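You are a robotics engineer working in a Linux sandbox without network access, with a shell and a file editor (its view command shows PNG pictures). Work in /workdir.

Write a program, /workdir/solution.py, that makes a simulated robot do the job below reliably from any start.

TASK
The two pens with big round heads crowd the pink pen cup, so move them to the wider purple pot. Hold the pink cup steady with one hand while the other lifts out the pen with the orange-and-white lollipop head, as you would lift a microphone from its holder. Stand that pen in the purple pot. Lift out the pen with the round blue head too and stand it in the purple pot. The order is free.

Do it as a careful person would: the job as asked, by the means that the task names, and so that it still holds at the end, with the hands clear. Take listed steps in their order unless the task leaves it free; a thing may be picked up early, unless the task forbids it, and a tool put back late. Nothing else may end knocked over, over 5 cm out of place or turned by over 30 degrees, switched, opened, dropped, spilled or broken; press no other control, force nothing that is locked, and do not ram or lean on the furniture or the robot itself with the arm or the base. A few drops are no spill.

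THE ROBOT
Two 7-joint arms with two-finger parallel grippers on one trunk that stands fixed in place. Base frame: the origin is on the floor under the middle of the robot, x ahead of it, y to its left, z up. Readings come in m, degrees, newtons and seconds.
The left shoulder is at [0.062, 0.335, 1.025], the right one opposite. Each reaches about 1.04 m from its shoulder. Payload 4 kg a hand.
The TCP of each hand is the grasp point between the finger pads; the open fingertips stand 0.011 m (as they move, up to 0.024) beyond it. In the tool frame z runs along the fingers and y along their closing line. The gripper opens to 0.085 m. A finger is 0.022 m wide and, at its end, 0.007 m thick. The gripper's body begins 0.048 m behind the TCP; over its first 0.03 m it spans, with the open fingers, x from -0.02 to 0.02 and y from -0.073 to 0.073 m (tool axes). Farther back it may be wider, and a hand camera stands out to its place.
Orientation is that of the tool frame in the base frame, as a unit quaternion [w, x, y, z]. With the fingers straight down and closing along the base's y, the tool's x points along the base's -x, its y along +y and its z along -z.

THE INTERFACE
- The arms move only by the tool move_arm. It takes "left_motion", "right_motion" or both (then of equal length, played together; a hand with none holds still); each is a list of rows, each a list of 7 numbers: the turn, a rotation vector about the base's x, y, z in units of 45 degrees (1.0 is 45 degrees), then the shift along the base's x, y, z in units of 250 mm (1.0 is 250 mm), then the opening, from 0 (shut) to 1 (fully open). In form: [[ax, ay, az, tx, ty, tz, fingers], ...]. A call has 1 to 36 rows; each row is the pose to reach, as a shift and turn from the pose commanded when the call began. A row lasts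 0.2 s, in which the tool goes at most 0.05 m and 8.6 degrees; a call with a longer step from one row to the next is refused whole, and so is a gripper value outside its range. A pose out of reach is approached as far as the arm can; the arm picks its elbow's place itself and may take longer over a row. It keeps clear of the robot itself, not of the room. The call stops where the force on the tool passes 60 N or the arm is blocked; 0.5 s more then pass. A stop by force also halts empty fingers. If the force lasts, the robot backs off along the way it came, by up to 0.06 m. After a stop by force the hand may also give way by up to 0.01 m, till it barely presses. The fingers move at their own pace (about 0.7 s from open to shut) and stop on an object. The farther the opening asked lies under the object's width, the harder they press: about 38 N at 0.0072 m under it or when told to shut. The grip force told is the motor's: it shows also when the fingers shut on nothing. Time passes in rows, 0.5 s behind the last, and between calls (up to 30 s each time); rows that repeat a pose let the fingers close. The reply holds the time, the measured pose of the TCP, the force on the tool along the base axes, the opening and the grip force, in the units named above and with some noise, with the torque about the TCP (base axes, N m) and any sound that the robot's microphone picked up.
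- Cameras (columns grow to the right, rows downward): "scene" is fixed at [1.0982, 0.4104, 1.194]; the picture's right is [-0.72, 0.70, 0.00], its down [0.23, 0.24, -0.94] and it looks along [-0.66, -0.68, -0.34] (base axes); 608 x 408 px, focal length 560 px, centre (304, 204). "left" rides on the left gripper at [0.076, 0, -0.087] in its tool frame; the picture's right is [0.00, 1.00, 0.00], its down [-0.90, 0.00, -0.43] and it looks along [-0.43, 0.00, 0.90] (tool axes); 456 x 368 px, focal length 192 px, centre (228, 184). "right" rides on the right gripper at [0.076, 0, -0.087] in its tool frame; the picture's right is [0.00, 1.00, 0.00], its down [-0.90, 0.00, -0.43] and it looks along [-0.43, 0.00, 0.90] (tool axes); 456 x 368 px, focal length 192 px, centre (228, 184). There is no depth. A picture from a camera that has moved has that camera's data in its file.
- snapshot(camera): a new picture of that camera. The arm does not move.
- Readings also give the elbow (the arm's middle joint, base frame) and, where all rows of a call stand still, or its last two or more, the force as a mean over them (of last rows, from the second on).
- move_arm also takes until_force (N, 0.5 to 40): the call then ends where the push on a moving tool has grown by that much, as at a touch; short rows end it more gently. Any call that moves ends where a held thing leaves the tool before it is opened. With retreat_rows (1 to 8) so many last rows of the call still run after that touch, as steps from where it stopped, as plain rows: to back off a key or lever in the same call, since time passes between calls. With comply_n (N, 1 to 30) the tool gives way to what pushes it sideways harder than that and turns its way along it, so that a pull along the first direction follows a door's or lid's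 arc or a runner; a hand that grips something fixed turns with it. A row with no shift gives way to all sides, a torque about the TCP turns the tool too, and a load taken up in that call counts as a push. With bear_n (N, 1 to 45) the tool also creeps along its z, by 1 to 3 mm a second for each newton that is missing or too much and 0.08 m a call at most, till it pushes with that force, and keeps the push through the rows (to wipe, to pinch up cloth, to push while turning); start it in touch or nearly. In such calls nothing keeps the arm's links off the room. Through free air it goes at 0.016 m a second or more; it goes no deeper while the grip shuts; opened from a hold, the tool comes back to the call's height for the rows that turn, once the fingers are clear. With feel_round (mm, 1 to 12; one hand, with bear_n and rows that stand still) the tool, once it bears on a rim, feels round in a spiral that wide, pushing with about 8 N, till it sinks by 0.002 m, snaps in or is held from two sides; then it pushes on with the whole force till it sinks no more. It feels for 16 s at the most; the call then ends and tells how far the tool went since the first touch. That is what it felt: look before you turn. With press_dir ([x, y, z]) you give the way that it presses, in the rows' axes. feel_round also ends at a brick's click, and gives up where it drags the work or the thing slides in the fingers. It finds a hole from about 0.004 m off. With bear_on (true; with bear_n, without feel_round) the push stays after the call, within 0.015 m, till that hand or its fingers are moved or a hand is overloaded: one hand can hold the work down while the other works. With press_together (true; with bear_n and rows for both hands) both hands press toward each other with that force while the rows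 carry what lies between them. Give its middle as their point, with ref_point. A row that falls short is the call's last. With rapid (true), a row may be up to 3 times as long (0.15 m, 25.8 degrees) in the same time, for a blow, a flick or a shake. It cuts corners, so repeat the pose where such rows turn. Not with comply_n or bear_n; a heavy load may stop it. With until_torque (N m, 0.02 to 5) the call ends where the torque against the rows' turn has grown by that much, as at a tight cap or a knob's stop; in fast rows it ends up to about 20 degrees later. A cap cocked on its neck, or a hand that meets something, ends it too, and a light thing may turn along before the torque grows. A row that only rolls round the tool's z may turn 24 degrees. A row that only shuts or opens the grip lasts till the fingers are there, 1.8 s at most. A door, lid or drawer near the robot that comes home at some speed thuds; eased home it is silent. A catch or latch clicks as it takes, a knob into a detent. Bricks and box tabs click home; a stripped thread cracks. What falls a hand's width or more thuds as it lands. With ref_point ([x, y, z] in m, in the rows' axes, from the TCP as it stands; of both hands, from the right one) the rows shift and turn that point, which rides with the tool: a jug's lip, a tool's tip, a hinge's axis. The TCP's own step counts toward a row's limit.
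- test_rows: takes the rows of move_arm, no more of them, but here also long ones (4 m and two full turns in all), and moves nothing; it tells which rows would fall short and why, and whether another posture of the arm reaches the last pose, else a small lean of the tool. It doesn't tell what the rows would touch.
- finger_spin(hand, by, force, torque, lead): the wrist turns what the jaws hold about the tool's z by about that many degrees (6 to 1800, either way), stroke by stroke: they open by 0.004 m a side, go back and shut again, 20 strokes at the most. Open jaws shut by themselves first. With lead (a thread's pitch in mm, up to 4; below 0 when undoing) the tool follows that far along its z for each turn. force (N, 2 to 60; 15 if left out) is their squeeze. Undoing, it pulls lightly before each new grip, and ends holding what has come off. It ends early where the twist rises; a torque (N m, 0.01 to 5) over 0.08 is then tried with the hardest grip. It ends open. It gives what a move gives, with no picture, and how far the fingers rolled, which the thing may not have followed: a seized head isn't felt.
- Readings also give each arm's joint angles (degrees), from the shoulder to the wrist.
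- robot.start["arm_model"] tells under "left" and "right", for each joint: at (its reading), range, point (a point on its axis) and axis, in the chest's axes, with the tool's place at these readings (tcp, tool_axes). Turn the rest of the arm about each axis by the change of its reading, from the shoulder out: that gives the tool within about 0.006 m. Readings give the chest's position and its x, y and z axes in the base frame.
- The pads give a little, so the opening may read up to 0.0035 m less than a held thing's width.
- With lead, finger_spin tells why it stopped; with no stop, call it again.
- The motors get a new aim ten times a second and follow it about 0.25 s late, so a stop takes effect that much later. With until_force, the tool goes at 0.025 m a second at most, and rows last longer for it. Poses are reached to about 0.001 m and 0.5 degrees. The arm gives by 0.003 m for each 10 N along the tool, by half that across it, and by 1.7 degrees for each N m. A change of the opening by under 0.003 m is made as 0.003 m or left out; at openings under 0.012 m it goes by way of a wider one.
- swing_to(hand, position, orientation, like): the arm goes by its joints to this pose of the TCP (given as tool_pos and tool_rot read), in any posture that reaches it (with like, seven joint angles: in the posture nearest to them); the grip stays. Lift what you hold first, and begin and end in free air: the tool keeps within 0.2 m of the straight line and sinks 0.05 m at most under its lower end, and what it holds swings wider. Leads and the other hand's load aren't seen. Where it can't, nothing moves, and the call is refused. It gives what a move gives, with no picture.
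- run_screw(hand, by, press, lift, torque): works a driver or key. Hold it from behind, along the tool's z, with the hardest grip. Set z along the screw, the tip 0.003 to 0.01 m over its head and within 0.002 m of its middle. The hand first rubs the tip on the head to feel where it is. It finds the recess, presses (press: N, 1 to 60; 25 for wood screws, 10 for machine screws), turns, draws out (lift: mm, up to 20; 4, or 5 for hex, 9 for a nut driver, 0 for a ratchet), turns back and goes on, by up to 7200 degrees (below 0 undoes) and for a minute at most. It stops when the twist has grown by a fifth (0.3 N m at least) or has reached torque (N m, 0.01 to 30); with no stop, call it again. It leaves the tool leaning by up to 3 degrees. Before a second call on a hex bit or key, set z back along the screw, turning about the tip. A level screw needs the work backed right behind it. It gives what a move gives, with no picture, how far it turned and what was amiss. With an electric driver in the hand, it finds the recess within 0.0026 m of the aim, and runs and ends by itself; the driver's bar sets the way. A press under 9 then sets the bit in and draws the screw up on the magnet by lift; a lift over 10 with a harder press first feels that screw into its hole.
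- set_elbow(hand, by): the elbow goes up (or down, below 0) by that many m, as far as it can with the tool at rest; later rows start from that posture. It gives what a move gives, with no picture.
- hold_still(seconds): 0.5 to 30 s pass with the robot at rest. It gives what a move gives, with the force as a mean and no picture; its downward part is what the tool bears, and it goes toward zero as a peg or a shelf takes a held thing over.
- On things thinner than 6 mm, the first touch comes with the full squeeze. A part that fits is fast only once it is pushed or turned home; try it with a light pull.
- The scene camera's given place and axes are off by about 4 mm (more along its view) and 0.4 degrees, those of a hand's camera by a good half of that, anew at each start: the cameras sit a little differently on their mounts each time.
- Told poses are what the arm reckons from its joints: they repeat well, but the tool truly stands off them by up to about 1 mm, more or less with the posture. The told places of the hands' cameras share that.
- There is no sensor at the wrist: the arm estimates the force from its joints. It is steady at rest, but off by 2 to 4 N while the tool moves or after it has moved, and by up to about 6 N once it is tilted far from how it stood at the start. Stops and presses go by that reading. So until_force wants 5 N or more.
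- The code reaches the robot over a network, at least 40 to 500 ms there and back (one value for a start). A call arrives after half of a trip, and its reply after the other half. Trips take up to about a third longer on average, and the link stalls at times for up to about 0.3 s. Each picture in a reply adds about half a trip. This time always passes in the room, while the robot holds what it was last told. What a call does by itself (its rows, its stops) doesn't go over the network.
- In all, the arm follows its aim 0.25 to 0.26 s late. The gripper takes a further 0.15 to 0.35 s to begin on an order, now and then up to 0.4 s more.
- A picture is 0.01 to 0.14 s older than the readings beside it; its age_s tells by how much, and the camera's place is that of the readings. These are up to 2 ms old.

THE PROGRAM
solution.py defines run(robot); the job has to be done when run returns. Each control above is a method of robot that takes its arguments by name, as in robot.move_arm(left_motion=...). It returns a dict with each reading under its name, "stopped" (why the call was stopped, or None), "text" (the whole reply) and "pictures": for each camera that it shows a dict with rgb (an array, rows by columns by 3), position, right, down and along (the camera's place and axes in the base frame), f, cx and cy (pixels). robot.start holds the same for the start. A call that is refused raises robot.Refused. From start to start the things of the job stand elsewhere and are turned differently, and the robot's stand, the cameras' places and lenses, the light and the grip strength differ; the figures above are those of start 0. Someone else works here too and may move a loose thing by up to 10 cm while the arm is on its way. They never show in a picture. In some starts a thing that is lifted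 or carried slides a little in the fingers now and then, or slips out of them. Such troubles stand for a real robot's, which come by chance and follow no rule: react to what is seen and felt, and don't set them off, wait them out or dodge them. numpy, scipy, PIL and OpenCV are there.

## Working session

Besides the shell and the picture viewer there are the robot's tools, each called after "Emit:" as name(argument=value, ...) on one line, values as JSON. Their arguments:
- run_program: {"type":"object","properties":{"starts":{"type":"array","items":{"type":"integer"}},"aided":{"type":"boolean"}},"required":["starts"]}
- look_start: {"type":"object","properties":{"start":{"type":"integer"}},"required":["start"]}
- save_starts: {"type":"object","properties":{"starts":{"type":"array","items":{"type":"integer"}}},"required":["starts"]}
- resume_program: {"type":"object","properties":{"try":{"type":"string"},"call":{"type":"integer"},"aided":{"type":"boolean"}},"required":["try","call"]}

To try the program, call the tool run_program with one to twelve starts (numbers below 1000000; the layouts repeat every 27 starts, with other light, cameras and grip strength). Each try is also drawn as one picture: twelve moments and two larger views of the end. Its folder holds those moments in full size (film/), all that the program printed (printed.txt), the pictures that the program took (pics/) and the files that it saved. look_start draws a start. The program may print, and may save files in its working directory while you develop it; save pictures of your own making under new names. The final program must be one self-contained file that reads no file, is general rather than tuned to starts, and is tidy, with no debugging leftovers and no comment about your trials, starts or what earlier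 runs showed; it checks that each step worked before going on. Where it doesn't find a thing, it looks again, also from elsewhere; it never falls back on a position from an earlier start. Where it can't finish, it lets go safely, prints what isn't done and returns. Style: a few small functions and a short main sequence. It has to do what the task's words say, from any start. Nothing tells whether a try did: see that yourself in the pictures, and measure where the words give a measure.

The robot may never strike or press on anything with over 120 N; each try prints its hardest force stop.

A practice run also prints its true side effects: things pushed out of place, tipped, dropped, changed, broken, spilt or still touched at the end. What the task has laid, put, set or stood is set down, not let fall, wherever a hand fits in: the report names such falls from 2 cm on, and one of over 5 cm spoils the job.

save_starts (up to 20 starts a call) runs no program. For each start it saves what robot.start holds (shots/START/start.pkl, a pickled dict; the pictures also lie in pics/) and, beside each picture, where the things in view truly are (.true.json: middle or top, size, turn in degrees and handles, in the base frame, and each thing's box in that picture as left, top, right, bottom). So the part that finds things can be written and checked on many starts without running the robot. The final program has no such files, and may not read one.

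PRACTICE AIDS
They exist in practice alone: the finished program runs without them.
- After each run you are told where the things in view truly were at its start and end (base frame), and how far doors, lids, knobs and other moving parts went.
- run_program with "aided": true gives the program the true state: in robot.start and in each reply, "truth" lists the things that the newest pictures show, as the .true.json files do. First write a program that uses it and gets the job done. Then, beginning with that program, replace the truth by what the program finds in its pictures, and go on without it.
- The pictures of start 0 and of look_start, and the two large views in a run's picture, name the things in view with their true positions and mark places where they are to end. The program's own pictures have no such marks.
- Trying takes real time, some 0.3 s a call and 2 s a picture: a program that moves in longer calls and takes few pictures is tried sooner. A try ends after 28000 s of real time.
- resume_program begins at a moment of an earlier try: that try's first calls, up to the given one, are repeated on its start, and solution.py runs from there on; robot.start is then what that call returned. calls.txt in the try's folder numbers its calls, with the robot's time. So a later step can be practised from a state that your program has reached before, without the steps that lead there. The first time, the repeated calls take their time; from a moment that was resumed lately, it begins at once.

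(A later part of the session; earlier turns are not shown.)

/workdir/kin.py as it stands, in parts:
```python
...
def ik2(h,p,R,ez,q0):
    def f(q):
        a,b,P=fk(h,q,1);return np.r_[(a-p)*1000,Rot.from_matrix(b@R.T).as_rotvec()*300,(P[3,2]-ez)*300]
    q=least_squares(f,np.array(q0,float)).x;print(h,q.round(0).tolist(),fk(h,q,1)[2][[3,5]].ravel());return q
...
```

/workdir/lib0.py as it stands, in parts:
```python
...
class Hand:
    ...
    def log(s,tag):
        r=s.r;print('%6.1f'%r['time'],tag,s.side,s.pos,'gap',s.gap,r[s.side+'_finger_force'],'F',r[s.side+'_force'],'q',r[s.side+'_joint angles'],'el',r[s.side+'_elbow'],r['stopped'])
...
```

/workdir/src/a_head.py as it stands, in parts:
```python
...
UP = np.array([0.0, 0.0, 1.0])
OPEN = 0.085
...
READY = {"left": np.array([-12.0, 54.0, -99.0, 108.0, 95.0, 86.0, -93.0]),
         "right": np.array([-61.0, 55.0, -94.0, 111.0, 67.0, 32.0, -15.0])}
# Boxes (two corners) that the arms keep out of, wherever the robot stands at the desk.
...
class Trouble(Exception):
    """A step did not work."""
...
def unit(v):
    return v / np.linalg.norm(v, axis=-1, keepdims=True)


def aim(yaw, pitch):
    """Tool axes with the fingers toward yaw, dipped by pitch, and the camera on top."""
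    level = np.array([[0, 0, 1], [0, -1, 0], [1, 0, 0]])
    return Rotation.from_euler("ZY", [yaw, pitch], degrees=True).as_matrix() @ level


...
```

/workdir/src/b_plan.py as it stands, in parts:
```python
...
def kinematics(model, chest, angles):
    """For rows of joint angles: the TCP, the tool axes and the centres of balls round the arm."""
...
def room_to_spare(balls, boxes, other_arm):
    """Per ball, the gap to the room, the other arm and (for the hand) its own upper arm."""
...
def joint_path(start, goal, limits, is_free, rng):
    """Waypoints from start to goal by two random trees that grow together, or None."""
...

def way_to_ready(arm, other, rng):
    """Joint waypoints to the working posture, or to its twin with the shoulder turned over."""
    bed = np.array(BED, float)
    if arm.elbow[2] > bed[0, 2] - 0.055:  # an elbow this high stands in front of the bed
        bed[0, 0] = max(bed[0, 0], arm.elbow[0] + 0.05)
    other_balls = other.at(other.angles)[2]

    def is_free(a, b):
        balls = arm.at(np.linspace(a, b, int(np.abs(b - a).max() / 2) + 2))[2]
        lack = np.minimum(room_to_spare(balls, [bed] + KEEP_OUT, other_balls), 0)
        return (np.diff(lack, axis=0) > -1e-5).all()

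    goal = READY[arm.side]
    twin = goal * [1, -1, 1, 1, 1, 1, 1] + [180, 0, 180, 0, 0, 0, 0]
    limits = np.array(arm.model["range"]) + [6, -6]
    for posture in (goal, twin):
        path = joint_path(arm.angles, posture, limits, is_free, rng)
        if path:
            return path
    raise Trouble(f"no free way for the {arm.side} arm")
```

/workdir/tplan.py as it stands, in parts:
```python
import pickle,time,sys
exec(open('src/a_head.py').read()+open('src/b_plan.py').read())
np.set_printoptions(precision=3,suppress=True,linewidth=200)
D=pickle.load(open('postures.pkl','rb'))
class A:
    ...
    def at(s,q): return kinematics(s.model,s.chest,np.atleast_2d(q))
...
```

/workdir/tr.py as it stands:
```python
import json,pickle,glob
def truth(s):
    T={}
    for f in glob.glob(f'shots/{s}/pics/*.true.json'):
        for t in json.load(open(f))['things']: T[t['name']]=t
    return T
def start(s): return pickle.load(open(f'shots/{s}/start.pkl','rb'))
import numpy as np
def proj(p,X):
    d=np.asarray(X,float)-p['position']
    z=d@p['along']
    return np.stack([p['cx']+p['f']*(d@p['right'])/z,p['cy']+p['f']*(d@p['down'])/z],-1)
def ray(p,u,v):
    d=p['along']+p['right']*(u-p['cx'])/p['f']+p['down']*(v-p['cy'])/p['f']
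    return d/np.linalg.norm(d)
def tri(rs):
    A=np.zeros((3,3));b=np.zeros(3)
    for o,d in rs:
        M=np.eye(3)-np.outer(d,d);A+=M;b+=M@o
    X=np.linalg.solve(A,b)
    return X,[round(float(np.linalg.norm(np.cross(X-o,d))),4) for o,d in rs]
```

```bash
cd /workdir; cat > tsim.py <<'E'
from tplan import *
def follow(a,q,p,R,n=20):
    p0,R0,_=[x[0] for x in a.at(q)];w=Rotation.from_matrix(R@R0.T).as_rotvec();Q=[]
    for t in np.linspace(0,1,n+1)[1:].tolist()+[1,1]:
        P,M,_=a.at(np.vstack([q,q+.01*np.eye(7)]))
        e=np.c_[p0+t*(np.array(p)-p0)-P,Rotation.from_matrix(Rotation.from_rotvec(w*t).as_matrix()@R0@M.transpose(0,2,1)).as_rotvec()]
        J=((e[0]-e[1:])/.01).T;q=q+J.T@np.linalg.solve(J@J.T+1e-8*np.eye(6),e[0]);Q.append(q)
    return Q
if __name__=='__main__':
  for s in range(27):
    d=D[s];L,R=A(d,'left'),A(d,'right');cup=d['cup']*[1,1,0];pot=d['pot']*[1,1,0]
    out=[]
    for a in (L,R):
        Q=[READY[a.side]]
        def go(p,M): Q.extend(follow(a,Q[-1],p,M))
        if a is L:
            for h,y in ((cup+[-.021,-.027,.886],0),(cup+[.024,-.016,.89],-35)):
                B=aim(y,32);p=h-.011*B[:,2];go(p-.07*B[:,2]+UP*.05,B);go(p-.05*B[:,2],B);go(p,B);go(p+UP*.17,B)
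                v=pot-[.06,.1,0];B=aim(np.degrees(np.arctan2(v[1],v[0]))-8,32);p=pot+UP*.886-.011*B[:,2];go(p+UP*.17,B);go(p,B);go(p-.07*B[:,2]+UP*.05,B)
        else:
            B=aim(80,12);p=cup+UP*.79-.006*B[:,2]
            for k in range(2):
                go(p-.1*B[:,2]+UP*.1,B);go(p-.07*B[:,2],B);go(p,B);go(p-.07*B[:,2],B)
                v=pot-cup+[0,.1,0];go(p-.1*B[:,2]+UP*.14,aim(np.degrees(np.arctan2(v[1],v[0]))*.5+35,5))
        Q=np.array(Q);E=a.at(Q)[2][:,2]
        out.append('%s el y%.2f..%.2f z%.2f..%.2f q1 %d..%d q3 %d..%d q4>%d |q5|%d |q6|%d |q7|%d'%(a.side[0],E[:,1].min(),E[:,1].max(),E[:,2].min(),E[:,2].max(),Q[:,0].min(),Q[:,0].max(),Q[:,2].min(),Q[:,2].max(),Q[:,3].min(),*np.abs(Q[:,4:]).max(0)))
    print(s,*out)
E
python3 tsim.py
```

```text
0 l el y0.13..0.41 z1.10..1.28 q1 -12..31 q3 -99..-67 q4>38 |q5|138 |q6|86 |q7|100 r el y-0.68..-0.32 z0.88..1.27 q1 -61..3 q3 -125..-93 q4>-41 |q5|67 |q6|121 |q7|115
1 l el y0.19..0.41 z1.08..1.28 q1 -12..22 q3 -99..-68 q4>40 |q5|128 |q6|86 |q7|98 r el y-0.67..-0.44 z0.87..1.27 q1 -61..-14 q3 -118..-93 q4>29 |q5|67 |q6|73 |q7|90
2 l el y0.24..0.44 z1.10..1.28 q1 -15..14 q3 -99..-69 q4>62 |q5|138 |q6|86 |q7|101 r el y-0.66..-0.42 z0.87..1.27 q1 -61..-10 q3 -123..-92 q4>30 |q5|68 |q6|79 |q7|89
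3 l el y0.19..0.41 z1.10..1.28 q1 -12..22 q3 -99..-68 q4>52 |q5|136 |q6|86 |q7|98 r el y-0.67..-0.44 z0.88..1.27 q1 -61..-14 q3 -121..-93 q4>29 |q5|67 |q6|73 |q7|90
4 l el y0.29..0.49 z1.09..1.28 q1 -23..7 q3 -99..-69 q4>47 |q5|131 |q6|87 |q7|109 r el y-0.66..-0.44 z0.83..1.27 q1 -61..-14 q3 -118..-49 q4>51 |q5|91 |q6|57 |q7|78
5 l el y0.24..0.45 z1.12..1.30 q1 -17..14 q3 -99..-68 q4>72 |q5|138 |q6|87 |q7|110 r el y-0.67..-0.47 z0.84..1.27 q1 -61..-19 q3 -121..-93 q4>49 |q5|68 |q6|72 |q7|79
6 l el y0.13..0.41 z1.10..1.28 q1 -12..31 q3 -99..-67 q4>38 |q5|137 |q6|86 |q7|96 r el y-0.68..-0.32 z0.88..1.27 q1 -61..3 q3 -125..-93 q4>-37 |q5|67 |q6|115 |q7|115
7 l el y0.20..0.41 z1.09..1.28 q1 -12..21 q3 -99..-67 q4>37 |q5|130 |q6|87 |q7|105 r el y-0.68..-0.50 z0.84..1.27 q1 -61..-23 q3 -115..-93 q4>51 |q5|67 |q6|66 |q7|81
8 l el y0.20..0.44 z1.11..1.28 q1 -16..21 q3 -99..-67 q4>63 |q5|138 |q6|87 |q7|105 r el y-0.68..-0.50 z0.84..1.27 q1 -61..-23 q3 -119..-93 q4>51 |q5|67 |q6|66 |q7|81
9 l el y0.14..0.43 z1.12..1.31 q1 -15..29 q3 -99..-65 q4>60 |q5|137 |q6|91 |q7|117 r el y-0.69..-0.55 z0.83..1.27 q1 -61..-34 q3 -119..-94 q4>55 |q5|67 |q6|79 |q7|78
10 l el y0.14..0.41 z1.12..1.32 q1 -13..29 q3 -99..-66 q4>60 |q5|137 |q6|91 |q7|119 r el y-0.69..-0.55 z0.83..1.27 q1 -61..-34 q3 -119..-94 q4>51 |q5|67 |q6|83 |q7|78
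11 l el y0.19..0.44 z1.10..1.28 q1 -14..22 q3 -99..-68 q4>52 |q5|133 |q6|86 |q7|98 r el y-0.67..-0.44 z0.88..1.27 q1 -61..-14 q3 -119..-93 q4>29 |q5|67 |q6|73 |q7|90
12 l el y0.20..0.41 z1.08..1.28 q1 -12..21 q3 -99..-67 q4>31 |q5|130 |q6|87 |q7|105 r el y-0.68..-0.50 z0.84..1.27 q1 -61..-23 q3 -115..-93 q4>51 |q5|67 |q6|66 |q7|81
13 l el y0.24..0.44 z1.11..1.29 q1 -15..14 q3 -99..-69 q4>62 |q5|139 |q6|86 |q7|106 r el y-0.66..-0.15 z0.82..1.27 q1 -61..31 q3 -134..-92 q4>-113 |q5|68 |q6|151 |q7|139
14 l el y0.14..0.41 z1.12..1.28 q1 -12..29 q3 -99..-66 q4>60 |q5|139 |q6|91 |q7|107 r el y-0.69..-0.51 z0.83..1.27 q1 -61..-23 q3 -120..-94 q4>23 |q5|67 |q6|106 |q7|89
15 l el y0.15..0.41 z1.11..1.28 q1 -12..29 q3 -99..-66 q4>51 |q5|138 |q6|87 |q7|105 r el y-0.68..-0.52 z0.85..1.27 q1 -61..-27 q3 -121..-93 q4>39 |q5|67 |q6|84 |q7|84
16 l el y0.19..0.41 z1.06..1.28 q1 -12..22 q3 -99..-68 q4>6 |q5|128 |q6|86 |q7|98 r el y-0.67..-0.44 z0.87..1.27 q1 -61..-14 q3 -118..-93 q4>29 |q5|67 |q6|73 |q7|90
17 l el y0.20..0.41 z1.11..1.28 q1 -12..21 q3 -99..-67 q4>63 |q5|137 |q6|87 |q7|105 r el y-0.68..-0.50 z0.84..1.27 q1 -61..-23 q3 -119..-93 q4>51 |q5|67 |q6|66 |q7|81
18 l el y0.13..0.41 z1.09..1.28 q1 -12..31 q3 -99..-67 q4>38 |q5|133 |q6|86 |q7|96 r el y-0.68..-0.46 z0.89..1.27 q1 -61..-17 q3 -120..-93 q4>26 |q5|67 |q6|79 |q7|93
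19 l el y0.20..0.43 z1.10..1.28 q1 -13..21 q3 -99..-67 q4>49 |q5|130 |q6|87 |q7|105 r el y-0.68..-0.50 z0.84..1.27 q1 -61..-23 q3 -115..-93 q4>51 |q5|67 |q6|66 |q7|81
20 l el y0.20..0.41 z1.08..1.28 q1 -12..21 q3 -99..-67 q4>27 |q5|130 |q6|87 |q7|105 r el y-0.68..-0.50 z0.84..1.27 q1 -61..-23 q3 -115..-93 q4>51 |q5|67 |q6|66 |q7|81
21 l el y0.20..0.42 z1.11..1.28 q1 -12..21 q3 -99..-67 q4>63 |q5|132 |q6|87 |q7|105 r el y-0.68..-0.50 z0.84..1.27 q1 -61..-23 q3 -115..-93 q4>51 |q5|67 |q6|66 |q7|81
22 l el y0.13..0.41 z1.06..1.28 q1 -12..31 q3 -99..-67 q4>10 |q5|127 |q6|86 |q7|96 r el y-0.68..-0.46 z0.88..1.27 q1 -61..-17 q3 -118..-93 q4>26 |q5|67 |q6|79 |q7|93
23 l el y0.20..0.46 z1.11..1.28 q1 -18..21 q3 -99..-67 q4>63 |q5|137 |q6|87 |q7|105 r el y-0.68..-0.50 z0.84..1.27 q1 -61..-23 q3 -118..-93 q4>51 |q5|67 |q6|66 |q7|81
24 l el y0.20..0.42 z1.11..1.28 q1 -12..21 q3 -99..-67 q4>63 |q5|135 |q6|87 |q7|105 r el y-0.68..-0.50 z0.84..1.27 q1 -61..-23 q3 -116..-93 q4>51 |q5|67 |q6|66 |q7|81
25 l el y0.24..0.46 z1.10..1.28 q1 -18..14 q3 -99..-69 q4>62 |q5|136 |q6|86 |q7|100 r el y-0.66..-0.42 z0.87..1.27 q1 -61..-10 q3 -120..-92 q4>30 |q5|68 |q6|67 |q7|89
26 l el y0.20..0.44 z1.11..1.28 q1 -15..21 q3 -99..-67 q4>63 |q5|138 |q6|87 |q7|105 r el y-0.68..-0.50 z0.84..1.27 q1 -61..-23 q3 -120..-93 q4>51 |q5|67 |q6|70 |q7|81
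```

```bash
cd /workdir; grep "chest axes" runs/003_start0/printed.txt; head -12 runs/003_start0/calls.txt | cut -c1-150; python3 -c "
from kin import *
np.set_printoptions(precision=3,suppress=True)
ik2('right',[.64,-.25,1.02],aim(42,40),1.32,[-64,60,-93,104,45,35,18])
"
python3 - <<'E'
s=open('src/b_plan.py').read()
i=s.index('def way_to_ready')
s=s[:i]+'''def way_to_ready(arm, other):
    """Joint waypoints to the working posture, or to its twin with the shoulder turned over."""
    rng = np.random.default_rng(0)
    bed = np.array(BED, float)
    under = bed[0, 2] - arm.elbow[2]
    if under < 0.05:  # an elbow this high stands in front of the bed
        bed[0, 0] = max(bed[0, 0], arm.elbow[0] + np.sqrt(0.05 ** 2 - max(under, 0) ** 2))
    other_balls = other.at(other.angles)[2]

    def spare(postures):
        return room_to_spare(arm.at(postures)[2], [bed] + KEEP_OUT, other_balls)

    def is_free(a, b):
        return spare(np.linspace(a, b, int(np.abs(b - a).max() / 2) + 2)).min() > 0

    start = arm.angles
    for _ in range(40):  # first back straight away from whatever is close
        if spare(start).min() > 0.002:
            break
        steps = start + 1.5 * unit(rng.normal(size=(400, 7)) * [1, 1, 1, 1, 0, 0, 0])
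        start = steps[np.square(np.minimum(spare(steps) - 0.01, 0)).sum(1).argmin()]
    goal = READY[arm.side]
    twin = goal * [1, -1, 1, 1, 1, 1, 1] + [180, 0, 180, 0, 0, 0, 0]
    twin_will_do = arm.side == "right" and start[1] < -10
    for posture in (twin, goal) if twin_will_do else (goal, twin):
        path = joint_path(start, posture, np.array(arm.model["range"]) + [6, -6], is_free, rng)
        if path:
            return [arm.angles] + path
    raise Trouble(f"no free way for the {arm.side} arm")


'''
open('src/b_plan.py','w').write(s)
E
cat > src/c_arm.py <<'E'
# ---------------------------------------------------------------- arms

class Arm:
    """One arm, with its latest readings."""

    def __init__(self, robot, side):
        self.robot, self.side, self.asked = robot, side, OPEN
        self.model = robot.start["arm_model"][side]
        self.chest = np.array(robot.start["chest position"])
        self.read(robot.start)

    def read(self, reply):
        self.pos = np.array(reply[f"{self.side}_tool_pos"])
        self.rot = Rotation.from_quat(np.roll(reply[f"{self.side}_tool_rot"], -1)).as_matrix()
        self.angles = np.array(reply[f"{self.side}_joint angles"])
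        self.elbow = np.array(reply[f"{self.side}_elbow"])
        self.gap = reply[f"{self.side}_opening"]
        self.squeeze = reply[f"{self.side}_finger_force"]
        return reply["stopped"]

    def at(self, postures):
        return kinematics(self.model, self.chest, np.atleast_2d(postures))

    def picture(self):
        return View(self.robot.snapshot(camera=self.side)["pictures"][self.side], self)

    def move(self, pos=None, rot=None, gap=None, step=0.035, **options):
        """Go straight to a pose and opening; gives the reason if the move was stopped."""
        shift = np.zeros(3) if pos is None else pos - self.pos
        turn = np.zeros(3) if rot is None else Rotation.from_matrix(rot @ self.rot.T).as_rotvec(degrees=True)
        self.asked = self.asked if gap is None else gap
        count = min(36, int(max(np.linalg.norm(shift) / step, np.linalg.norm(turn) / 7)) + 1)
        rows = [[*(turn * i / count / 45), *(shift * i / count / 0.25), self.asked / OPEN]
                for i in range(1, count + 1)]
        return self.read(self.robot.move_arm(**{f"{self.side}_motion": rows}, **options))

    def swing(self, path):
        """Follow joint waypoints in short swings."""
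        for a, b in zip(path, path[1:]):
            for posture in np.linspace(a, b, int(np.ceil(np.abs(b - a).max() / 50)) + 1)[1:]:
                tcp, rot, _ = self.at(posture)
                quat = np.roll(Rotation.from_matrix(rot[0]).as_quat(), 1)
                stopped = self.read(self.robot.swing_to(hand=self.side, position=tcp[0].tolist(),
                                                        orientation=quat.tolist(), like=posture.tolist()))
                if stopped:
                    raise Trouble(stopped)


E
```

```text
chest axes: [[1.0, 0.0, 0.0], [0.0, 1.0, 0.0], [0.0, 0.0, 1.0]]
chest axes: [[1.0, 0.0, 0.0], [0.0, 1.0, 0.0], [0.0, 0.0, 1.0]] []
1 8.3 s swing_to
2 14.9 s swing_to
3 15.1 s snapshot
4 15.6 s snapshot
5 16.0 s snapshot
6 18.7 s move_arm
7 19.0 s snapshot
8 22.9 s move_arm
9 23.2 s snapshot
10 24.9 s move_arm
11 25.1 s snapshot
12 27.1 s move_arm
right [-55.0, 46.0, -76.0, 104.0, 33.0, 21.0, 19.0] [ 0.222 -0.582  1.32   0.464 -0.409  1.219]
```

```bash
cd /workdir; sed -i 's/\[-61.0, 55.0, -94.0, 111.0, 67.0, 32.0, -15.0\]/[-55.0, 46.0, -76.0, 104.0, 33.0, 21.0, 19.0]/' src/a_head.py
timeout 550 python3 tplan.py > plan.txt; grep -c . plan.txt; grep -E "l n.*TWIN|FAIL|WORSE" plan.txt
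cat > src/x_aided.py <<'E'
import pickle
np.set_printoptions(precision=3,suppress=True,linewidth=200)
SH=[];T={}
def snap(arm,tag):
    r=arm.robot.snapshot(camera=arm.side)
    for t in r['truth']:
        if 'pen' in t['name']:
            o=T.get(t['name'])
            if o and t['name'] in('pen pot','pink pen cup') and np.linalg.norm(np.subtract(o['centre'],t['centre']))>.004: print('!!MOVED',tag,t['name'],o['centre'],o['yaw'],'->',t['centre'],t['yaw'])
            T[t['name']]=t
    SH.append(dict(tag=tag,side=arm.side,pic=r['pictures'][arm.side],truth=dict(T),pos=arm.pos,rot=arm.rot,gap=arm.gap))
def C(n): return np.array(T[n]['centre'])*[1,1,0]
def run(robot):
    try: job(robot)
    finally: pickle.dump(SH,open('shots.pkl','wb'))
def job(robot):
    L,R=Arm(robot,'left'),Arm(robot,'right')
    T.update({t['name']:t for t in robot.start['truth']})
    def mv(a,*x,**k):
        s=a.move(*x,**k)
        if s: print('!!STOP',a.side,a.pos,a.elbow,s[:150])
        elif x and np.linalg.norm(a.pos-x[0])>.008: print('!!SHORT',a.side,a.pos,x[0],a.angles)
    for a,o in ((R,L),(L,R)):
        P=way_to_ready(a,o);dev=0
        for x,y in zip(P,P[1:]): a.swing([x,y]);dev=np.maximum(dev,np.abs(a.angles-y))
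        print(a.side,'dev',dev.round(0))
    snap(L,'look');snap(R,'look')
    for name,off,dia,yaw in (('lollipop pen',[-.0211,-.0268,.8856],.033,0),('blue topper pen',[.0239,-.0162,.890],.028,-35)):
        for _ in range(3):
            cup=C('pink pen cup');A=aim(80,12);g=cup+UP*.79-.006*A[:,2]
            head=cup+Rotation.from_euler('z',T['pink pen cup']['yaw']+90,degrees=True).apply(off)
            B=aim(yaw,32);p=head-.011*B[:,2]
            mv(R,g-.10*A[:,2]+UP*.10,A,OPEN);snap(R,'pre')
            mv(L,p-.07*B[:,2]+UP*.04,B,dia+.012);snap(L,'pre')
            if np.linalg.norm(cup-C('pink pen cup'))>.004: continue
            mv(R,g-.065*A[:,2]);snap(R,'low')
            if np.linalg.norm(cup-C('pink pen cup'))<.004: break
        mv(R,g,step=.015);mv(R,gap=.059);mv(R,gap=.0545)
        mv(L,p-.045*B[:,2]);snap(L,'near');mv(L,p,step=.01);mv(L,gap=dia-.008);snap(L,'grip')
        out=[]
        def rel(tag): out.append('%s %s t%d g%.1f'%(tag,np.round(1000*(np.array(T[name]['centre'])-L.pos)@L.rot).astype(int),T[name]['tilt'],1000*L.gap))
        rel('grip')
        mv(L,p+UP*.17,step=.02);snap(L,'lift');rel('lift')
        mv(R,gap=OPEN);mv(R,g-.065*A[:,2],step=.02)
        v=C('pen pot')-cup+[0,.1,0];mv(R,g-.14*A[:,2]+UP*.10,aim(min(85,np.degrees(np.arctan2(v[1],v[0]))*.5+35),-5));snap(R,'watch');rel('watch')
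        for _ in range(2):
            pot=C('pen pot');v=pot-[.06,.2,0];B2=aim(np.degrees(np.arctan2(v[1],v[0]))-4,30)
            foot=B2@B.T@((cup-head)*[1,1,0]*(1.05 if dia>.03 else .65))
            q=pot+UP*head[2]-.011*B2[:,2]-foot*1.2
            mv(L,q+UP*.17,B2,step=.025);snap(L,'over');snap(R,'over');rel('over')
            if np.linalg.norm(pot-C('pen pot'))<.004: break
        if L.gap<dia-.005: print(name[:4],*out,'!!LOST',T[name]['centre']);mv(L,np.array([.6,.05,1.03]),aim(-10,48),OPEN);snap(L,'lost');snap(R,'lost');print(T[name]);continue
        mv(L,q+UP*.02,step=.02);snap(R,'in');rel('in')
        L.move(q-UP*.005,step=.003,until_force=6);mv(L,gap=dia+.015)
        mv(L,L.pos-.08*B2[:,2]+UP*.04,step=.015);mv(L,gap=OPEN);snap(L,'after');snap(R,'after')
        print(name[:4],*out,'end',T[name]['tilt'])
E
cat src/a_head.py src/b_plan.py src/c_arm.py src/x_aided.py > solution.py
```

```text
0Traceback (most recent call last):
  File "/workdir/tplan.py", line 13, in <module>
    try: P=way_to_ready(a,o,np.random.default_rng(0))
           ~~~~~~~~~~~~^^^^^^^^^^^^^^^^^^^^^^^^^^^^^^
TypeError: way_to_ready() takes 2 positional arguments but 3 were given
```

Emit:
run_program(starts=[1,2,4,10,14,15,19,22], aided=true)

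```text
start 1: the program ran to its end; ended at 117 s after 69 calls; force stops 0; side effects: none; picture: runs/009_start1/film.png
truly, at the start (base frame, m): pink pen cup middle [0.8, -0.08, 0.784], turned -90.0 degrees; lollipop pen middle [0.79, -0.093, 0.817], turned -93.0 degrees; pen pot middle [0.914, -0.032, 0.779], turned -39.0 degrees; blue topper pen middle [0.815, -0.091, 0.818], turned -91.0 degrees; bookmark ribbon middle [0.643, -0.413, 0.716]; lilac pen middle [0.784, -0.072, 0.813], turned -90.0 degrees; white pen middle [0.797, -0.063, 0.807], turned -90.0 degrees
truly, at the end (base frame, m): pink pen cup middle [0.801, -0.08, 0.784], turned -91.0 degrees; lollipop pen middle [0.901, -0.037, 0.804], turned -92.0 degrees; pen pot middle [0.914, -0.032, 0.779], turned -39.0 degrees; blue topper pen middle [0.795, -0.089, 0.813], turned -92.0 degrees; lilac pen middle [0.784, -0.073, 0.812], turned -92.0 degrees; white pen middle [0.791, -0.066, 0.807], turned -91.0 degrees; notebook cover middle [0.833, -0.352, 0.748], turned to -0.0 degrees (shut 0.0, open 182.0); black notebook middle [0.833, -0.353, 0.738], turned -103.0 degrees; bookmark ribbon middle [0.643, -0.413, 0.716]
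truly, parts that move: notebook cover turns from 0 (shut) to 182 (open) degrees: -0 at the start, -0 to -0 on the way, -0 at the end; monitor power button slides from 0 (shut) to 2 (open) mm: -0 at the start, -0 to -0 on the way, -0 at the end
right dev [0. 0. 0. 0. 1. 0. 0.]
left dev [4. 3. 4. 0. 2. 4. 0.]
loll grip [-51 -13  57] t15 g32.8 lift [-52 -14  58] t15 g32.8 watch [-51 -13  58] t15 g32.8 over [-51 -13  57] t16 g32.8 in [-51 -13  57] t16 g32.8 end 36
blue grip [-81  12  28] t23 g19.6 lift [-225   12  118] t23 g19.6 watch [-225   11  119] t23 g19.6 over [-272   93   35] t23 g19.6 !!LOST [0.795, -0.089, 0.813]
{'name': 'blue topper pen', 'centre': [0.795, -0.089, 0.813], 'size': [0.028, 0.028, 0.17], 'yaw': -92.0, 'tilt': 23, 'foot_top_z': [0.727, 0.898]}

start 2: the program ran to its end; ended at 102 s after 74 calls; force stops 0; side effects: none; picture: runs/009_start2/film.png
truly, at the start (base frame, m): pink pen cup middle [0.8, -0.03, 0.784], turned -90.0 degrees; lollipop pen middle [0.79, -0.043, 0.817], turned -93.0 degrees; pen pot middle [0.762, 0.065, 0.779], turned 96.0 degrees; blue topper pen middle [0.815, -0.041, 0.818], turned -91.0 degrees; bookmark ribbon middle [0.643, -0.363, 0.716]; lilac pen middle [0.784, -0.022, 0.813], turned -90.0 degrees; white pen middle [0.797, -0.013, 0.807], turned -90.0 degrees
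truly, at the end (base frame, m): pink pen cup middle [0.8, -0.03, 0.784], turned -90.0 degrees; lollipop pen middle [0.75, 0.058, 0.804], turned -72.0 degrees; pen pot middle [0.762, 0.065, 0.779], turned 96.0 degrees; blue topper pen middle [0.775, 0.055, 0.804], turned -81.0 degrees; lilac pen middle [0.784, -0.021, 0.813], turned -90.0 degrees; white pen middle [0.797, -0.012, 0.807], turned -90.0 degrees; notebook cover middle [0.833, -0.302, 0.748], turned to -0.0 degrees (shut 0.0, open 182.0); black notebook middle [0.833, -0.302, 0.738], turned -103.0 degrees
truly, parts that move: notebook cover turns from 0 (shut) to 182 (open) degrees: -0 at the start, -0 to -0 on the way, -0 at the end; shoe box lid turns from 0 (shut) to 100 (open) degrees: 31.4 at the start, 31.4 to 31.4 on the way, 31.4 at the end
right dev [0. 1. 1. 0. 1. 1. 1.]
left dev [0. 3. 3. 0. 2. 4. 0.]
loll grip [-52 -13  56] t15 g32.9 lift [-53 -14  57] t15 g32.9 watch [-53 -15  57] t15 g32.9 over [-53 -15  57] t16 g32.9 in [-53 -14  56] t16 g32.9 end 35
blue grip [-67   1  41] t7 g27.6 lift [-66   0  41] t7 g27.6 watch [-66   1  41] t7 g27.6 over [-66   0  40] t5 g27.6 in [-65   0  42] t4 g27.6 end 35

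start 4: the program ran to its end; ended at 105 s after 79 calls; force stops 0; side effects: none; picture: runs/009_start4/film.png
truly, at the start (base frame, m): pink pen cup middle [0.75, 0.02, 0.784], turned -90.0 degrees; lollipop pen middle [0.74, 0.007, 0.817], turned -93.0 degrees; pen pot middle [0.921, 0.043, 0.779], turned -104.0 degrees; blue topper pen middle [0.765, 0.009, 0.818], turned -91.0 degrees; bookmark ribbon middle [0.593, -0.313, 0.716]; lilac pen middle [0.734, 0.028, 0.813], turned -90.0 degrees
truly, at the end (base frame, m): pink pen cup middle [0.753, 0.02, 0.784], turned -92.0 degrees; lollipop pen middle [0.907, 0.041, 0.804], turned -91.0 degrees; pen pot middle [0.921, 0.043, 0.779], turned -104.0 degrees; blue topper pen middle [0.935, 0.036, 0.804], turned -77.0 degrees; lilac pen middle [0.737, 0.029, 0.813], turned -93.0 degrees; white pen middle [0.752, 0.038, 0.807], turned -92.0 degrees; notebook cover middle [0.783, -0.252, 0.748], turned to -0.0 degrees (shut 0.0, open 182.0); black notebook middle [0.783, -0.253, 0.738], turned -103.0 degrees; monitor middle [1.176, 0.083, 0.886], turned -89.0 degrees; monitor power button middle [1.142, -0.127, 0.745], slid to -0.0 (shut 0.0, open 0.002); monitor cord middle [1.132, -0.065, 0.655]
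truly, parts that move: notebook cover turns from 0 (shut) to 182 (open) degrees: -0 at the start, -0 to -0 on the way, -0 at the end; monitor power button slides from 0 (shut) to 2 (open) mm: -0 at the start, -0 to -0 on the way, -0 at the end
right dev [25.  1. 25.  0.  2.  0.  2.]
left dev [3. 3. 4. 0. 2. 4. 2.]
loll grip [-51 -14  58] t15 g32.9 lift [-51 -13  53] t15 g32.6 watch [-52 -13  54] t16 g32.6 over [-51 -13  55] t17 g32.6 in [-51 -12  54] t17 g32.6 end 35
blue grip [-66   0  41] t7 g27.8 lift [-65   1  42] t7 g27.8 watch [-66   1  42] t7 g27.8 over [-66   2  41] t5 g27.8 in [-65   0  42] t5 g27.8 end 35

start 10: the program ran to its end; ended at 130 s after 74 calls; force stops 0; side effects: none; picture: runs/009_start10/film.png
truly, at the start (base frame, m): pink pen cup middle [0.7, -0.13, 0.784], turned -90.0 degrees; lollipop pen middle [0.69, -0.143, 0.817], turned -93.0 degrees; pen pot middle [0.593, 0.044, 0.779], turned 135.0 degrees; blue topper pen middle [0.715, -0.141, 0.818], turned -91.0 degrees; bookmark ribbon middle [0.543, -0.463, 0.716]; lilac pen middle [0.684, -0.122, 0.813], turned -90.0 degrees; white pen middle [0.697, -0.113, 0.807], turned -90.0 degrees; notebook cover middle [0.733, -0.402, 0.748], turned to -0.0 degrees (shut 0.0, open 182.0); black notebook middle [0.733, -0.402, 0.738], turned -103.0 degrees
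truly, at the end (base frame, m): pink pen cup middle [0.7, -0.13, 0.784], turned -90.0 degrees; lollipop pen middle [0.578, 0.043, 0.804], turned -93.0 degrees; pen pot middle [0.593, 0.044, 0.779], turned 135.0 degrees; blue topper pen middle [0.605, 0.036, 0.804], turned -77.0 degrees; lilac pen middle [0.684, -0.121, 0.813], turned -90.0 degrees; white pen middle [0.697, -0.112, 0.807], turned -89.0 degrees; notebook cover middle [0.733, -0.402, 0.748], turned to -0.0 degrees (shut 0.0, open 182.0); black notebook middle [0.733, -0.402, 0.738], turned -103.0 degrees; bookmark ribbon middle [0.543, -0.463, 0.716]; wooden hanger middle [0.673, 0.321, 0.736], turned 158.0 degrees
truly, parts that move: notebook cover turns from 0 (shut) to 182 (open) degrees: -0 at the start, -0 to -0 on the way, -0 at the end
right dev [0. 1. 1. 0. 3. 1. 3.]
left dev [1. 3. 3. 0. 2. 4. 0.]
loll grip [-52 -14  57] t15 g32.8 lift [-51 -14  57] t15 g32.8 watch [-52 -14  58] t15 g32.8 over [-51 -13  55] t17 g32.8 in [-51 -14  55] t17 g32.8 end 36
blue grip [-67   0  41] t7 g27.5 lift [-67   0  41] t7 g27.5 watch [-67   0  41] t7 g27.5 over [-66   0  40] t6 g27.5 in [-66  -1  41] t5 g27.5 end 35

start 14: the program ran to its end; ended at 128 s after 78 calls; force stops 0; side effects: none; picture: runs/009_start14/film.png
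truly, at the start (base frame, m): pink pen cup middle [0.7, -0.13, 0.784], turned -90.0 degrees; lollipop pen middle [0.69, -0.143, 0.817], turned -93.0 degrees; pen pot middle [0.588, -0.117, 0.779], turned 76.0 degrees; blue topper pen middle [0.715, -0.141, 0.818], turned -91.0 degrees; bookmark ribbon middle [0.543, -0.463, 0.716]; white pen middle [0.697, -0.113, 0.807], turned -90.0 degrees; lilac pen middle [0.684, -0.122, 0.813], turned -90.0 degrees; notebook cover middle [0.733, -0.402, 0.748], turned to -0.0 degrees (shut 0.0, open 182.0); black notebook middle [0.733, -0.402, 0.738], turned -103.0 degrees; wooden hanger middle [0.673, 0.321, 0.736], turned 158.0 degrees
truly, at the end (base frame, m): pink pen cup middle [0.701, -0.13, 0.784], turned -90.0 degrees; lollipop pen middle [0.574, -0.117, 0.804], turned -79.0 degrees; pen pot middle [0.588, -0.117, 0.779], turned 76.0 degrees; blue topper pen middle [0.596, -0.13, 0.804], turned -89.0 degrees; lilac pen middle [0.685, -0.121, 0.813], turned -91.0 degrees; white pen middle [0.698, -0.112, 0.807], turned -88.0 degrees; notebook cover middle [0.733, -0.402, 0.748], turned to -0.0 degrees (shut 0.0, open 182.0); black notebook middle [0.733, -0.402, 0.738], turned -103.0 degrees; bookmark ribbon middle [0.543, -0.463, 0.716]
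truly, parts that move: notebook cover turns from 0 (shut) to 182 (open) degrees: -0 at the start, -0 to -0 on the way, -0 at the end
right dev [0. 2. 1. 0. 2. 0. 2.]
left dev [1. 3. 3. 0. 2. 4. 1.]
loll grip [-52 -13  57] t15 g32.8 lift [-52 -14  58] t15 g32.8 watch [-53 -14  58] t15 g32.8 over [-52 -13  58] t17 g32.8 in [-51 -13  58] t17 g32.8 end 35
blue grip [-66   0  41] t7 g27.5 lift [-66   0  40] t8 g27.5 watch [-66   0  40] t8 g27.5 over [-66   0  40] t5 g27.5 in [-65   0  41] t5 g27.5 end 35

start 15: the program ran to its end; ended at 93 s after 75 calls; force stops 0; side effects: none; picture: runs/009_start15/film.png
truly, at the start (base frame, m): pink pen cup middle [0.75, -0.13, 0.784], turned -90.0 degrees; lollipop pen middle [0.74, -0.143, 0.817], turned -93.0 degrees; pen pot middle [0.688, 0.024, 0.779], turned 127.0 degrees; blue topper pen middle [0.765, -0.141, 0.818], turned -91.0 degrees; bookmark ribbon middle [0.593, -0.463, 0.716]; lilac pen middle [0.734, -0.122, 0.813], turned -90.0 degrees; white pen middle [0.747, -0.113, 0.807], turned -90.0 degrees; notebook cover middle [0.783, -0.402, 0.748], turned to -0.0 degrees (shut 0.0, open 182.0); black notebook middle [0.783, -0.403, 0.738], turned -103.0 degrees
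truly, at the end (base frame, m): pink pen cup middle [0.749, -0.13, 0.784], turned -90.0 degrees; lollipop pen middle [0.675, 0.02, 0.804], turned -86.0 degrees; pen pot middle [0.688, 0.024, 0.779], turned 127.0 degrees; blue topper pen middle [0.7, 0.014, 0.804], turned -76.0 degrees; lilac pen middle [0.733, -0.121, 0.813], turned -89.0 degrees; white pen middle [0.747, -0.112, 0.807], turned -87.0 degrees; notebook cover middle [0.783, -0.402, 0.748], turned to -0.0 degrees (shut 0.0, open 182.0); black notebook middle [0.783, -0.403, 0.738], turned -103.0 degrees; wooden hanger middle [0.723, 0.321, 0.736], turned 157.0 degrees
truly, parts that move: notebook cover turns from 0 (shut) to 182 (open) degrees: -0 at the start, -0 to -0 on the way, -0 at the end
right dev [0. 1. 1. 0. 3. 1. 3.]
left dev [1. 3. 3. 0. 2. 4. 2.]
loll grip [-51 -14  57] t15 g32.8 lift [-52 -13  57] t15 g32.8 watch [-52 -13  57] t15 g32.8 over [-52 -13  56] t16 g32.8 in [-52 -14  56] t16 g32.8 end 35
blue grip [-67   0  39] t8 g27.7 lift [-67   0  39] t8 g27.7 watch [-67   0  39] t8 g27.7 over [-67   0  39] t6 g27.7 in [-65   0  40] t5 g27.7 end 35

start 19: the program ran to its end; ended at 109 s after 79 calls; force stops 0; side effects: none; picture: runs/009_start19/film.png
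truly, at the start (base frame, m): pink pen cup middle [0.75, -0.08, 0.784], turned -90.0 degrees; lollipop pen middle [0.74, -0.093, 0.817], turned -93.0 degrees; pen pot middle [0.942, 0.133, 0.779], turned 88.0 degrees; blue topper pen middle [0.765, -0.091, 0.818], turned -91.0 degrees; lilac pen middle [0.734, -0.072, 0.813], turned -90.0 degrees; white pen middle [0.747, -0.063, 0.807], turned -90.0 degrees; bookmark ribbon middle [0.593, -0.413, 0.716]; notebook cover middle [0.783, -0.352, 0.748], turned to -0.0 degrees (shut 0.0, open 182.0)
truly, at the end (base frame, m): pink pen cup middle [0.751, -0.08, 0.784], turned -90.0 degrees; lollipop pen middle [0.928, 0.129, 0.804], turned -64.0 degrees; pen pot middle [0.942, 0.133, 0.779], turned 88.0 degrees; blue topper pen middle [0.957, 0.13, 0.804], turned -79.0 degrees; lilac pen middle [0.739, -0.066, 0.812], turned -88.0 degrees; white pen middle [0.749, -0.062, 0.807], turned -88.0 degrees; notebook cover middle [0.783, -0.352, 0.748], turned to -0.0 degrees (shut 0.0, open 182.0); black notebook middle [0.783, -0.353, 0.738], turned -103.0 degrees; monitor middle [1.176, -0.017, 0.886], turned -89.0 degrees; wooden hanger middle [0.723, 0.371, 0.736], turned 157.0 degrees
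truly, parts that move: notebook cover turns from 0 (shut) to 182 (open) degrees: -0 at the start, -0 to -0 on the way, -0 at the end; monitor power button slides from 0 (shut) to 2 (open) mm: -0 at the start, -0 to -0 on the way, -0 at the end
right dev [0. 1. 1. 0. 2. 0. 1.]
left dev [3. 3. 4. 0. 2. 4. 2.]
loll grip [-52 -14  57] t14 g32.8 lift [-52 -14  58] t14 g32.8 watch [-52 -14  58] t14 g32.8 over [-53 -14  57] t16 g32.8 in [-53 -14  56] t15 g32.8 end 36
blue grip [-65  -1  42] t7 g27.5 lift [-65  -1  42] t8 g27.5 watch [-65  -1  42] t7 g27.5 over [-65  -1  41] t5 g27.5 in [-65  -1  41] t5 g27.5 end 35

start 22: the program ran to its end; ended at 105 s after 75 calls; force stops 0; side effects: none; picture: runs/009_start22/film.png
truly, at the start (base frame, m): pink pen cup middle [0.8, -0.13, 0.784], turned -90.0 degrees; lollipop pen middle [0.79, -0.143, 0.817], turned -93.0 degrees; pen pot middle [1.0, 0.079, 0.779], turned -98.0 degrees; blue topper pen middle [0.815, -0.141, 0.818], turned -91.0 degrees; bookmark ribbon middle [0.643, -0.463, 0.716]
truly, at the end (base frame, m): pink pen cup middle [0.801, -0.129, 0.784], turned -91.0 degrees; lollipop pen middle [0.986, 0.075, 0.804], turned -87.0 degrees; pen pot middle [1.0, 0.079, 0.779], turned -97.0 degrees; blue topper pen middle [1.015, 0.073, 0.804], turned -12.0 degrees; lilac pen middle [0.785, -0.121, 0.813], turned -92.0 degrees; white pen middle [0.798, -0.112, 0.807], turned -87.0 degrees; notebook cover middle [0.833, -0.402, 0.748], turned to -0.0 degrees (shut 0.0, open 182.0); black notebook middle [0.833, -0.403, 0.738], turned -103.0 degrees; monitor middle [1.226, -0.067, 0.886], turned -89.0 degrees; wooden hanger middle [0.773, 0.321, 0.736], turned 157.0 degrees
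truly, parts that move: notebook cover turns from 0 (shut) to 182 (open) degrees: -0 at the start, -0 to -0 on the way, -0 at the end; monitor power button slides from 0 (shut) to 2 (open) mm: -0 at the start, -0 to -0 on the way, -0 at the end
right dev [0. 0. 0. 0. 1. 0. 1.]
left dev [3. 3. 3. 0. 2. 4. 1.]
loll grip [-51 -13  57] t15 g32.9 lift [-51 -14  58] t15 g32.9 watch [-51 -14  58] t15 g32.9 over [-50 -13  56] t16 g32.9 in [-50 -12  52] t17 g32.4 end 35
!!SHORT left [1.    0.064 1.066] [1.013 0.076 1.066] [ 16.3  75.5 -81.8   3.   89.1  44.2  -9.1]
blue grip [-66   1  41] t7 g27.6 lift [-66   1  41] t7 g27.6 watch [-66   1  41] t7 g27.6 over [-65   0  39] t2 g27.6 in [-64   1  39] t2 g27.6 end 35
```

```bash
cd /workdir; sed -i 's/way_to_ready(a,o,np.random.default_rng(0))/way_to_ready(a,o)/' tplan.py; (timeout 900 python3 tplan.py > plan.txt 2>&1 &) ; python3 -c "
import pickle,numpy as np,cv2
from PIL import Image
for s in pickle.load(open('runs/009_start1/shots.pkl','rb'))[:15]: print(s['tag'],s['truth']['blue topper pen']['tilt'],end='; ')
from tr import *
ims=[]
for st in (0,5):
    p=start(st)['pictures']['left'];im=(255*(p['rgb']/255.)**.6).astype('uint8')
    big=cv2.resize(im[200:345,100:356],None,fx=5,fy=5,interpolation=cv2.INTER_CUBIC)
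    q=dict(position=np.array([.076,0,-.087]),right=np.array([0,1,0]),down=np.array([-.902,0,-.431]),along=np.array([-.431,0,.902]),f=192.3,cx=228,cy=184)
    for X in [(x,s*y,z) for s in(1,-1) for x,y,z in [(.011,.0425,.011),(-.011,.0425,.011),(-.011,.0425,-.0265),(.011,.0495,.011),(.011,.0495,-.0265),(.011,.0425,-.0265)]]:
        u,v=(proj(q,X)-[100,200])*5;cv2.circle(big,(int(u),int(v)),3,(255,0,0),-1)
    ims.append(big)
Image.fromarray(ims[0]).save('pics/z.png')
"
```

```text
look 7; look 7; pre 7; pre 7; low 7; near 7; grip 7; lift 7; watch 7; over 7; over 7; in 7; after 22; after 22; pre 22; 
```

View /workdir/pics/z.png

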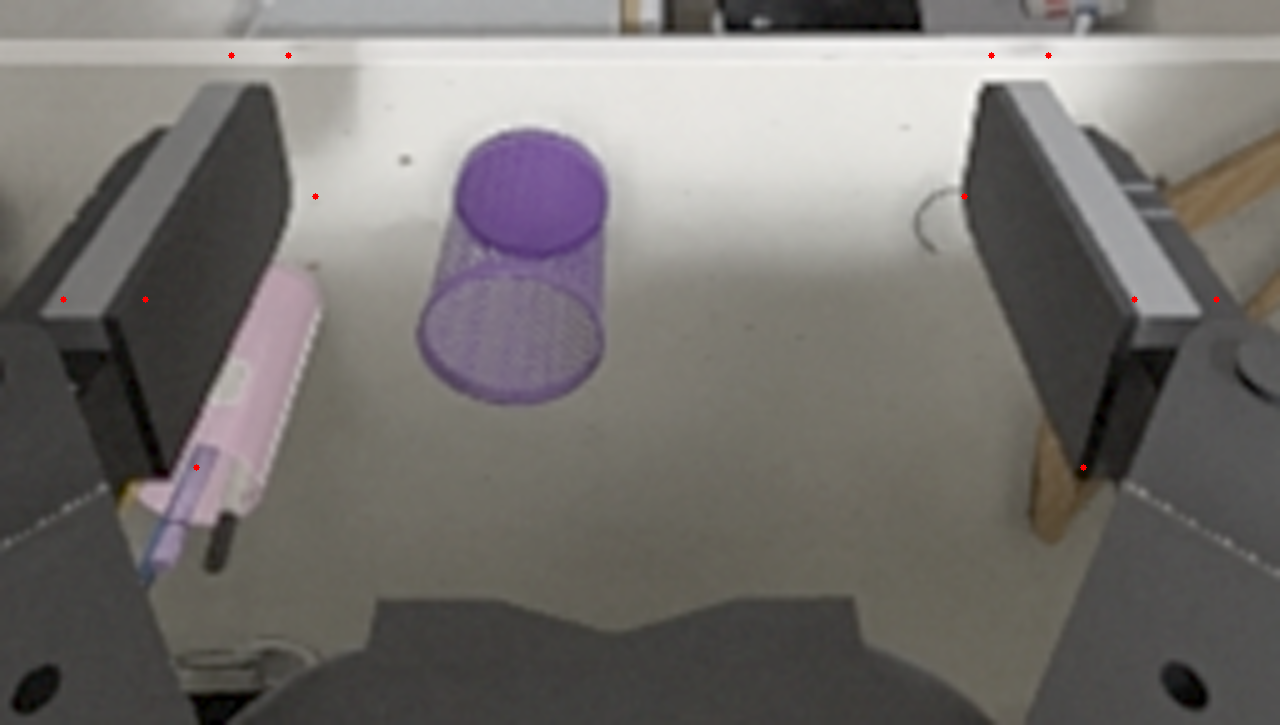

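```bash
cd /workdir; grep -c . plan.txt; grep -E "l n.*TWIN|FAIL|WORSE|Error" plan.txt
cat > tcal.py <<'E'
import os,sys
from tr import *
exec(open('src/a_head.py').read())
np.set_printoptions(precision=2,suppress=True,linewidth=200)
q=dict(position=np.array([.076,0,-.087]),right=np.array([0,1.,0]),down=np.array([-.902,0,-.4317]),along=np.array([-.4317,0,.902]),f=192.3,cx=228,cy=184)
PX=[(1045,83,.011),(985,83,.011),(964,195,-.008),(968,228,-.011),(1085,478,-.011),(1120,485,.0135),(1028,720,.0135),(862,640,.0145),(853,597,.0145),(735,597,.0145),(616,632,.0145)]
def model(off):
    o=q['position']+off;P=[]
    for U,V,x in PX:
        d=ray(q,100+U/5,200+V/5);P.append(o+d*(x-o[0])/d[0])
    return np.array(P)
SEG=[(0,1),(1,2),(3,4),(5,6),(7,8),(8,9),(9,10)]
def grid(n,step): return np.array(list(itertools.product(np.arange(-n,n+1)*step,repeat=3)))
def fit(rgb,P):
    g=cv2.GaussianBlur(np.log(rgb.astype('float32').mean(2)+10),(0,0),.7)
    pts=np.vstack([np.linspace(P[a],P[b],10)[1:-1] for a,b in SEG]);tan=np.vstack([np.tile(P[b]-P[a],(8,1)) for a,b in SEG])
    n=unit(np.cross(pts-q['position'],tan))*np.linalg.norm(pts-q['position'],axis=1)[:,None]/192
    pts=np.vstack([pts,pts*[1,-1,1]]);n=np.vstack([n,n*[1,-1,1]])
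    best=np.zeros(3)
    for k,step,w in ((8,.0012,2),(4,.0003,1)):
        C=best+grid(k,step)
        def S(X): uv=proj(q,X[None]-C[:,None])-.5;return map_coordinates(g,[uv[...,1],uv[...,0]],order=1,mode='nearest')
        sc=np.tanh(np.abs(S(pts+w*n)-S(pts-w*n))*2).mean(1);best=C[sc.argmax()]
    return best,sc.max()
S=sorted(map(int,os.listdir('shots')))
I=[start(s)['pictures'][h]['rgb'] for s in S for h in('left','right')]
off=np.array([0,.0016,0])
for it in range(2):
    P=model(off);F=[fit(i,P) for i in I];O=np.array([f[0] for f in F]);sc=np.array([f[1] for f in F])
    print(O.mean(0)*1e3,O.std(0)*1e3,np.abs(O-O.mean(0)).max(0)*1e3,np.percentile(sc,[0,5,50,100]));off=off-O.mean(0)
print((model(off)*1e3).round(1).tolist())
E
python3 tcal.py
```

```text
15
[ 0.05 -0.12 -1.53] [1.62 1.42 2.61] [5.45 4.32 7.47] [0.45 0.52 0.66 0.83]
[ 0.31 -0.12 -0.2 ] [1.63 1.43 2.61] [5.41 4.32 7.6 ] [0.45 0.52 0.66 0.83]
[[11.0, 48.4, 6.4], [11.0, 41.5, 6.4], [-8.0, 42.7, 9.1], [-11.0, 42.8, 6.6], [-11.0, 43.8, -26.2], [13.5, 34.1, -43.4], [13.5, 23.0, -56.7], [14.5, 14.6, -53.3], [14.5, 14.5, -51.0], [14.5, 7.5, -51.0], [14.5, 0.4, -52.9]]
```

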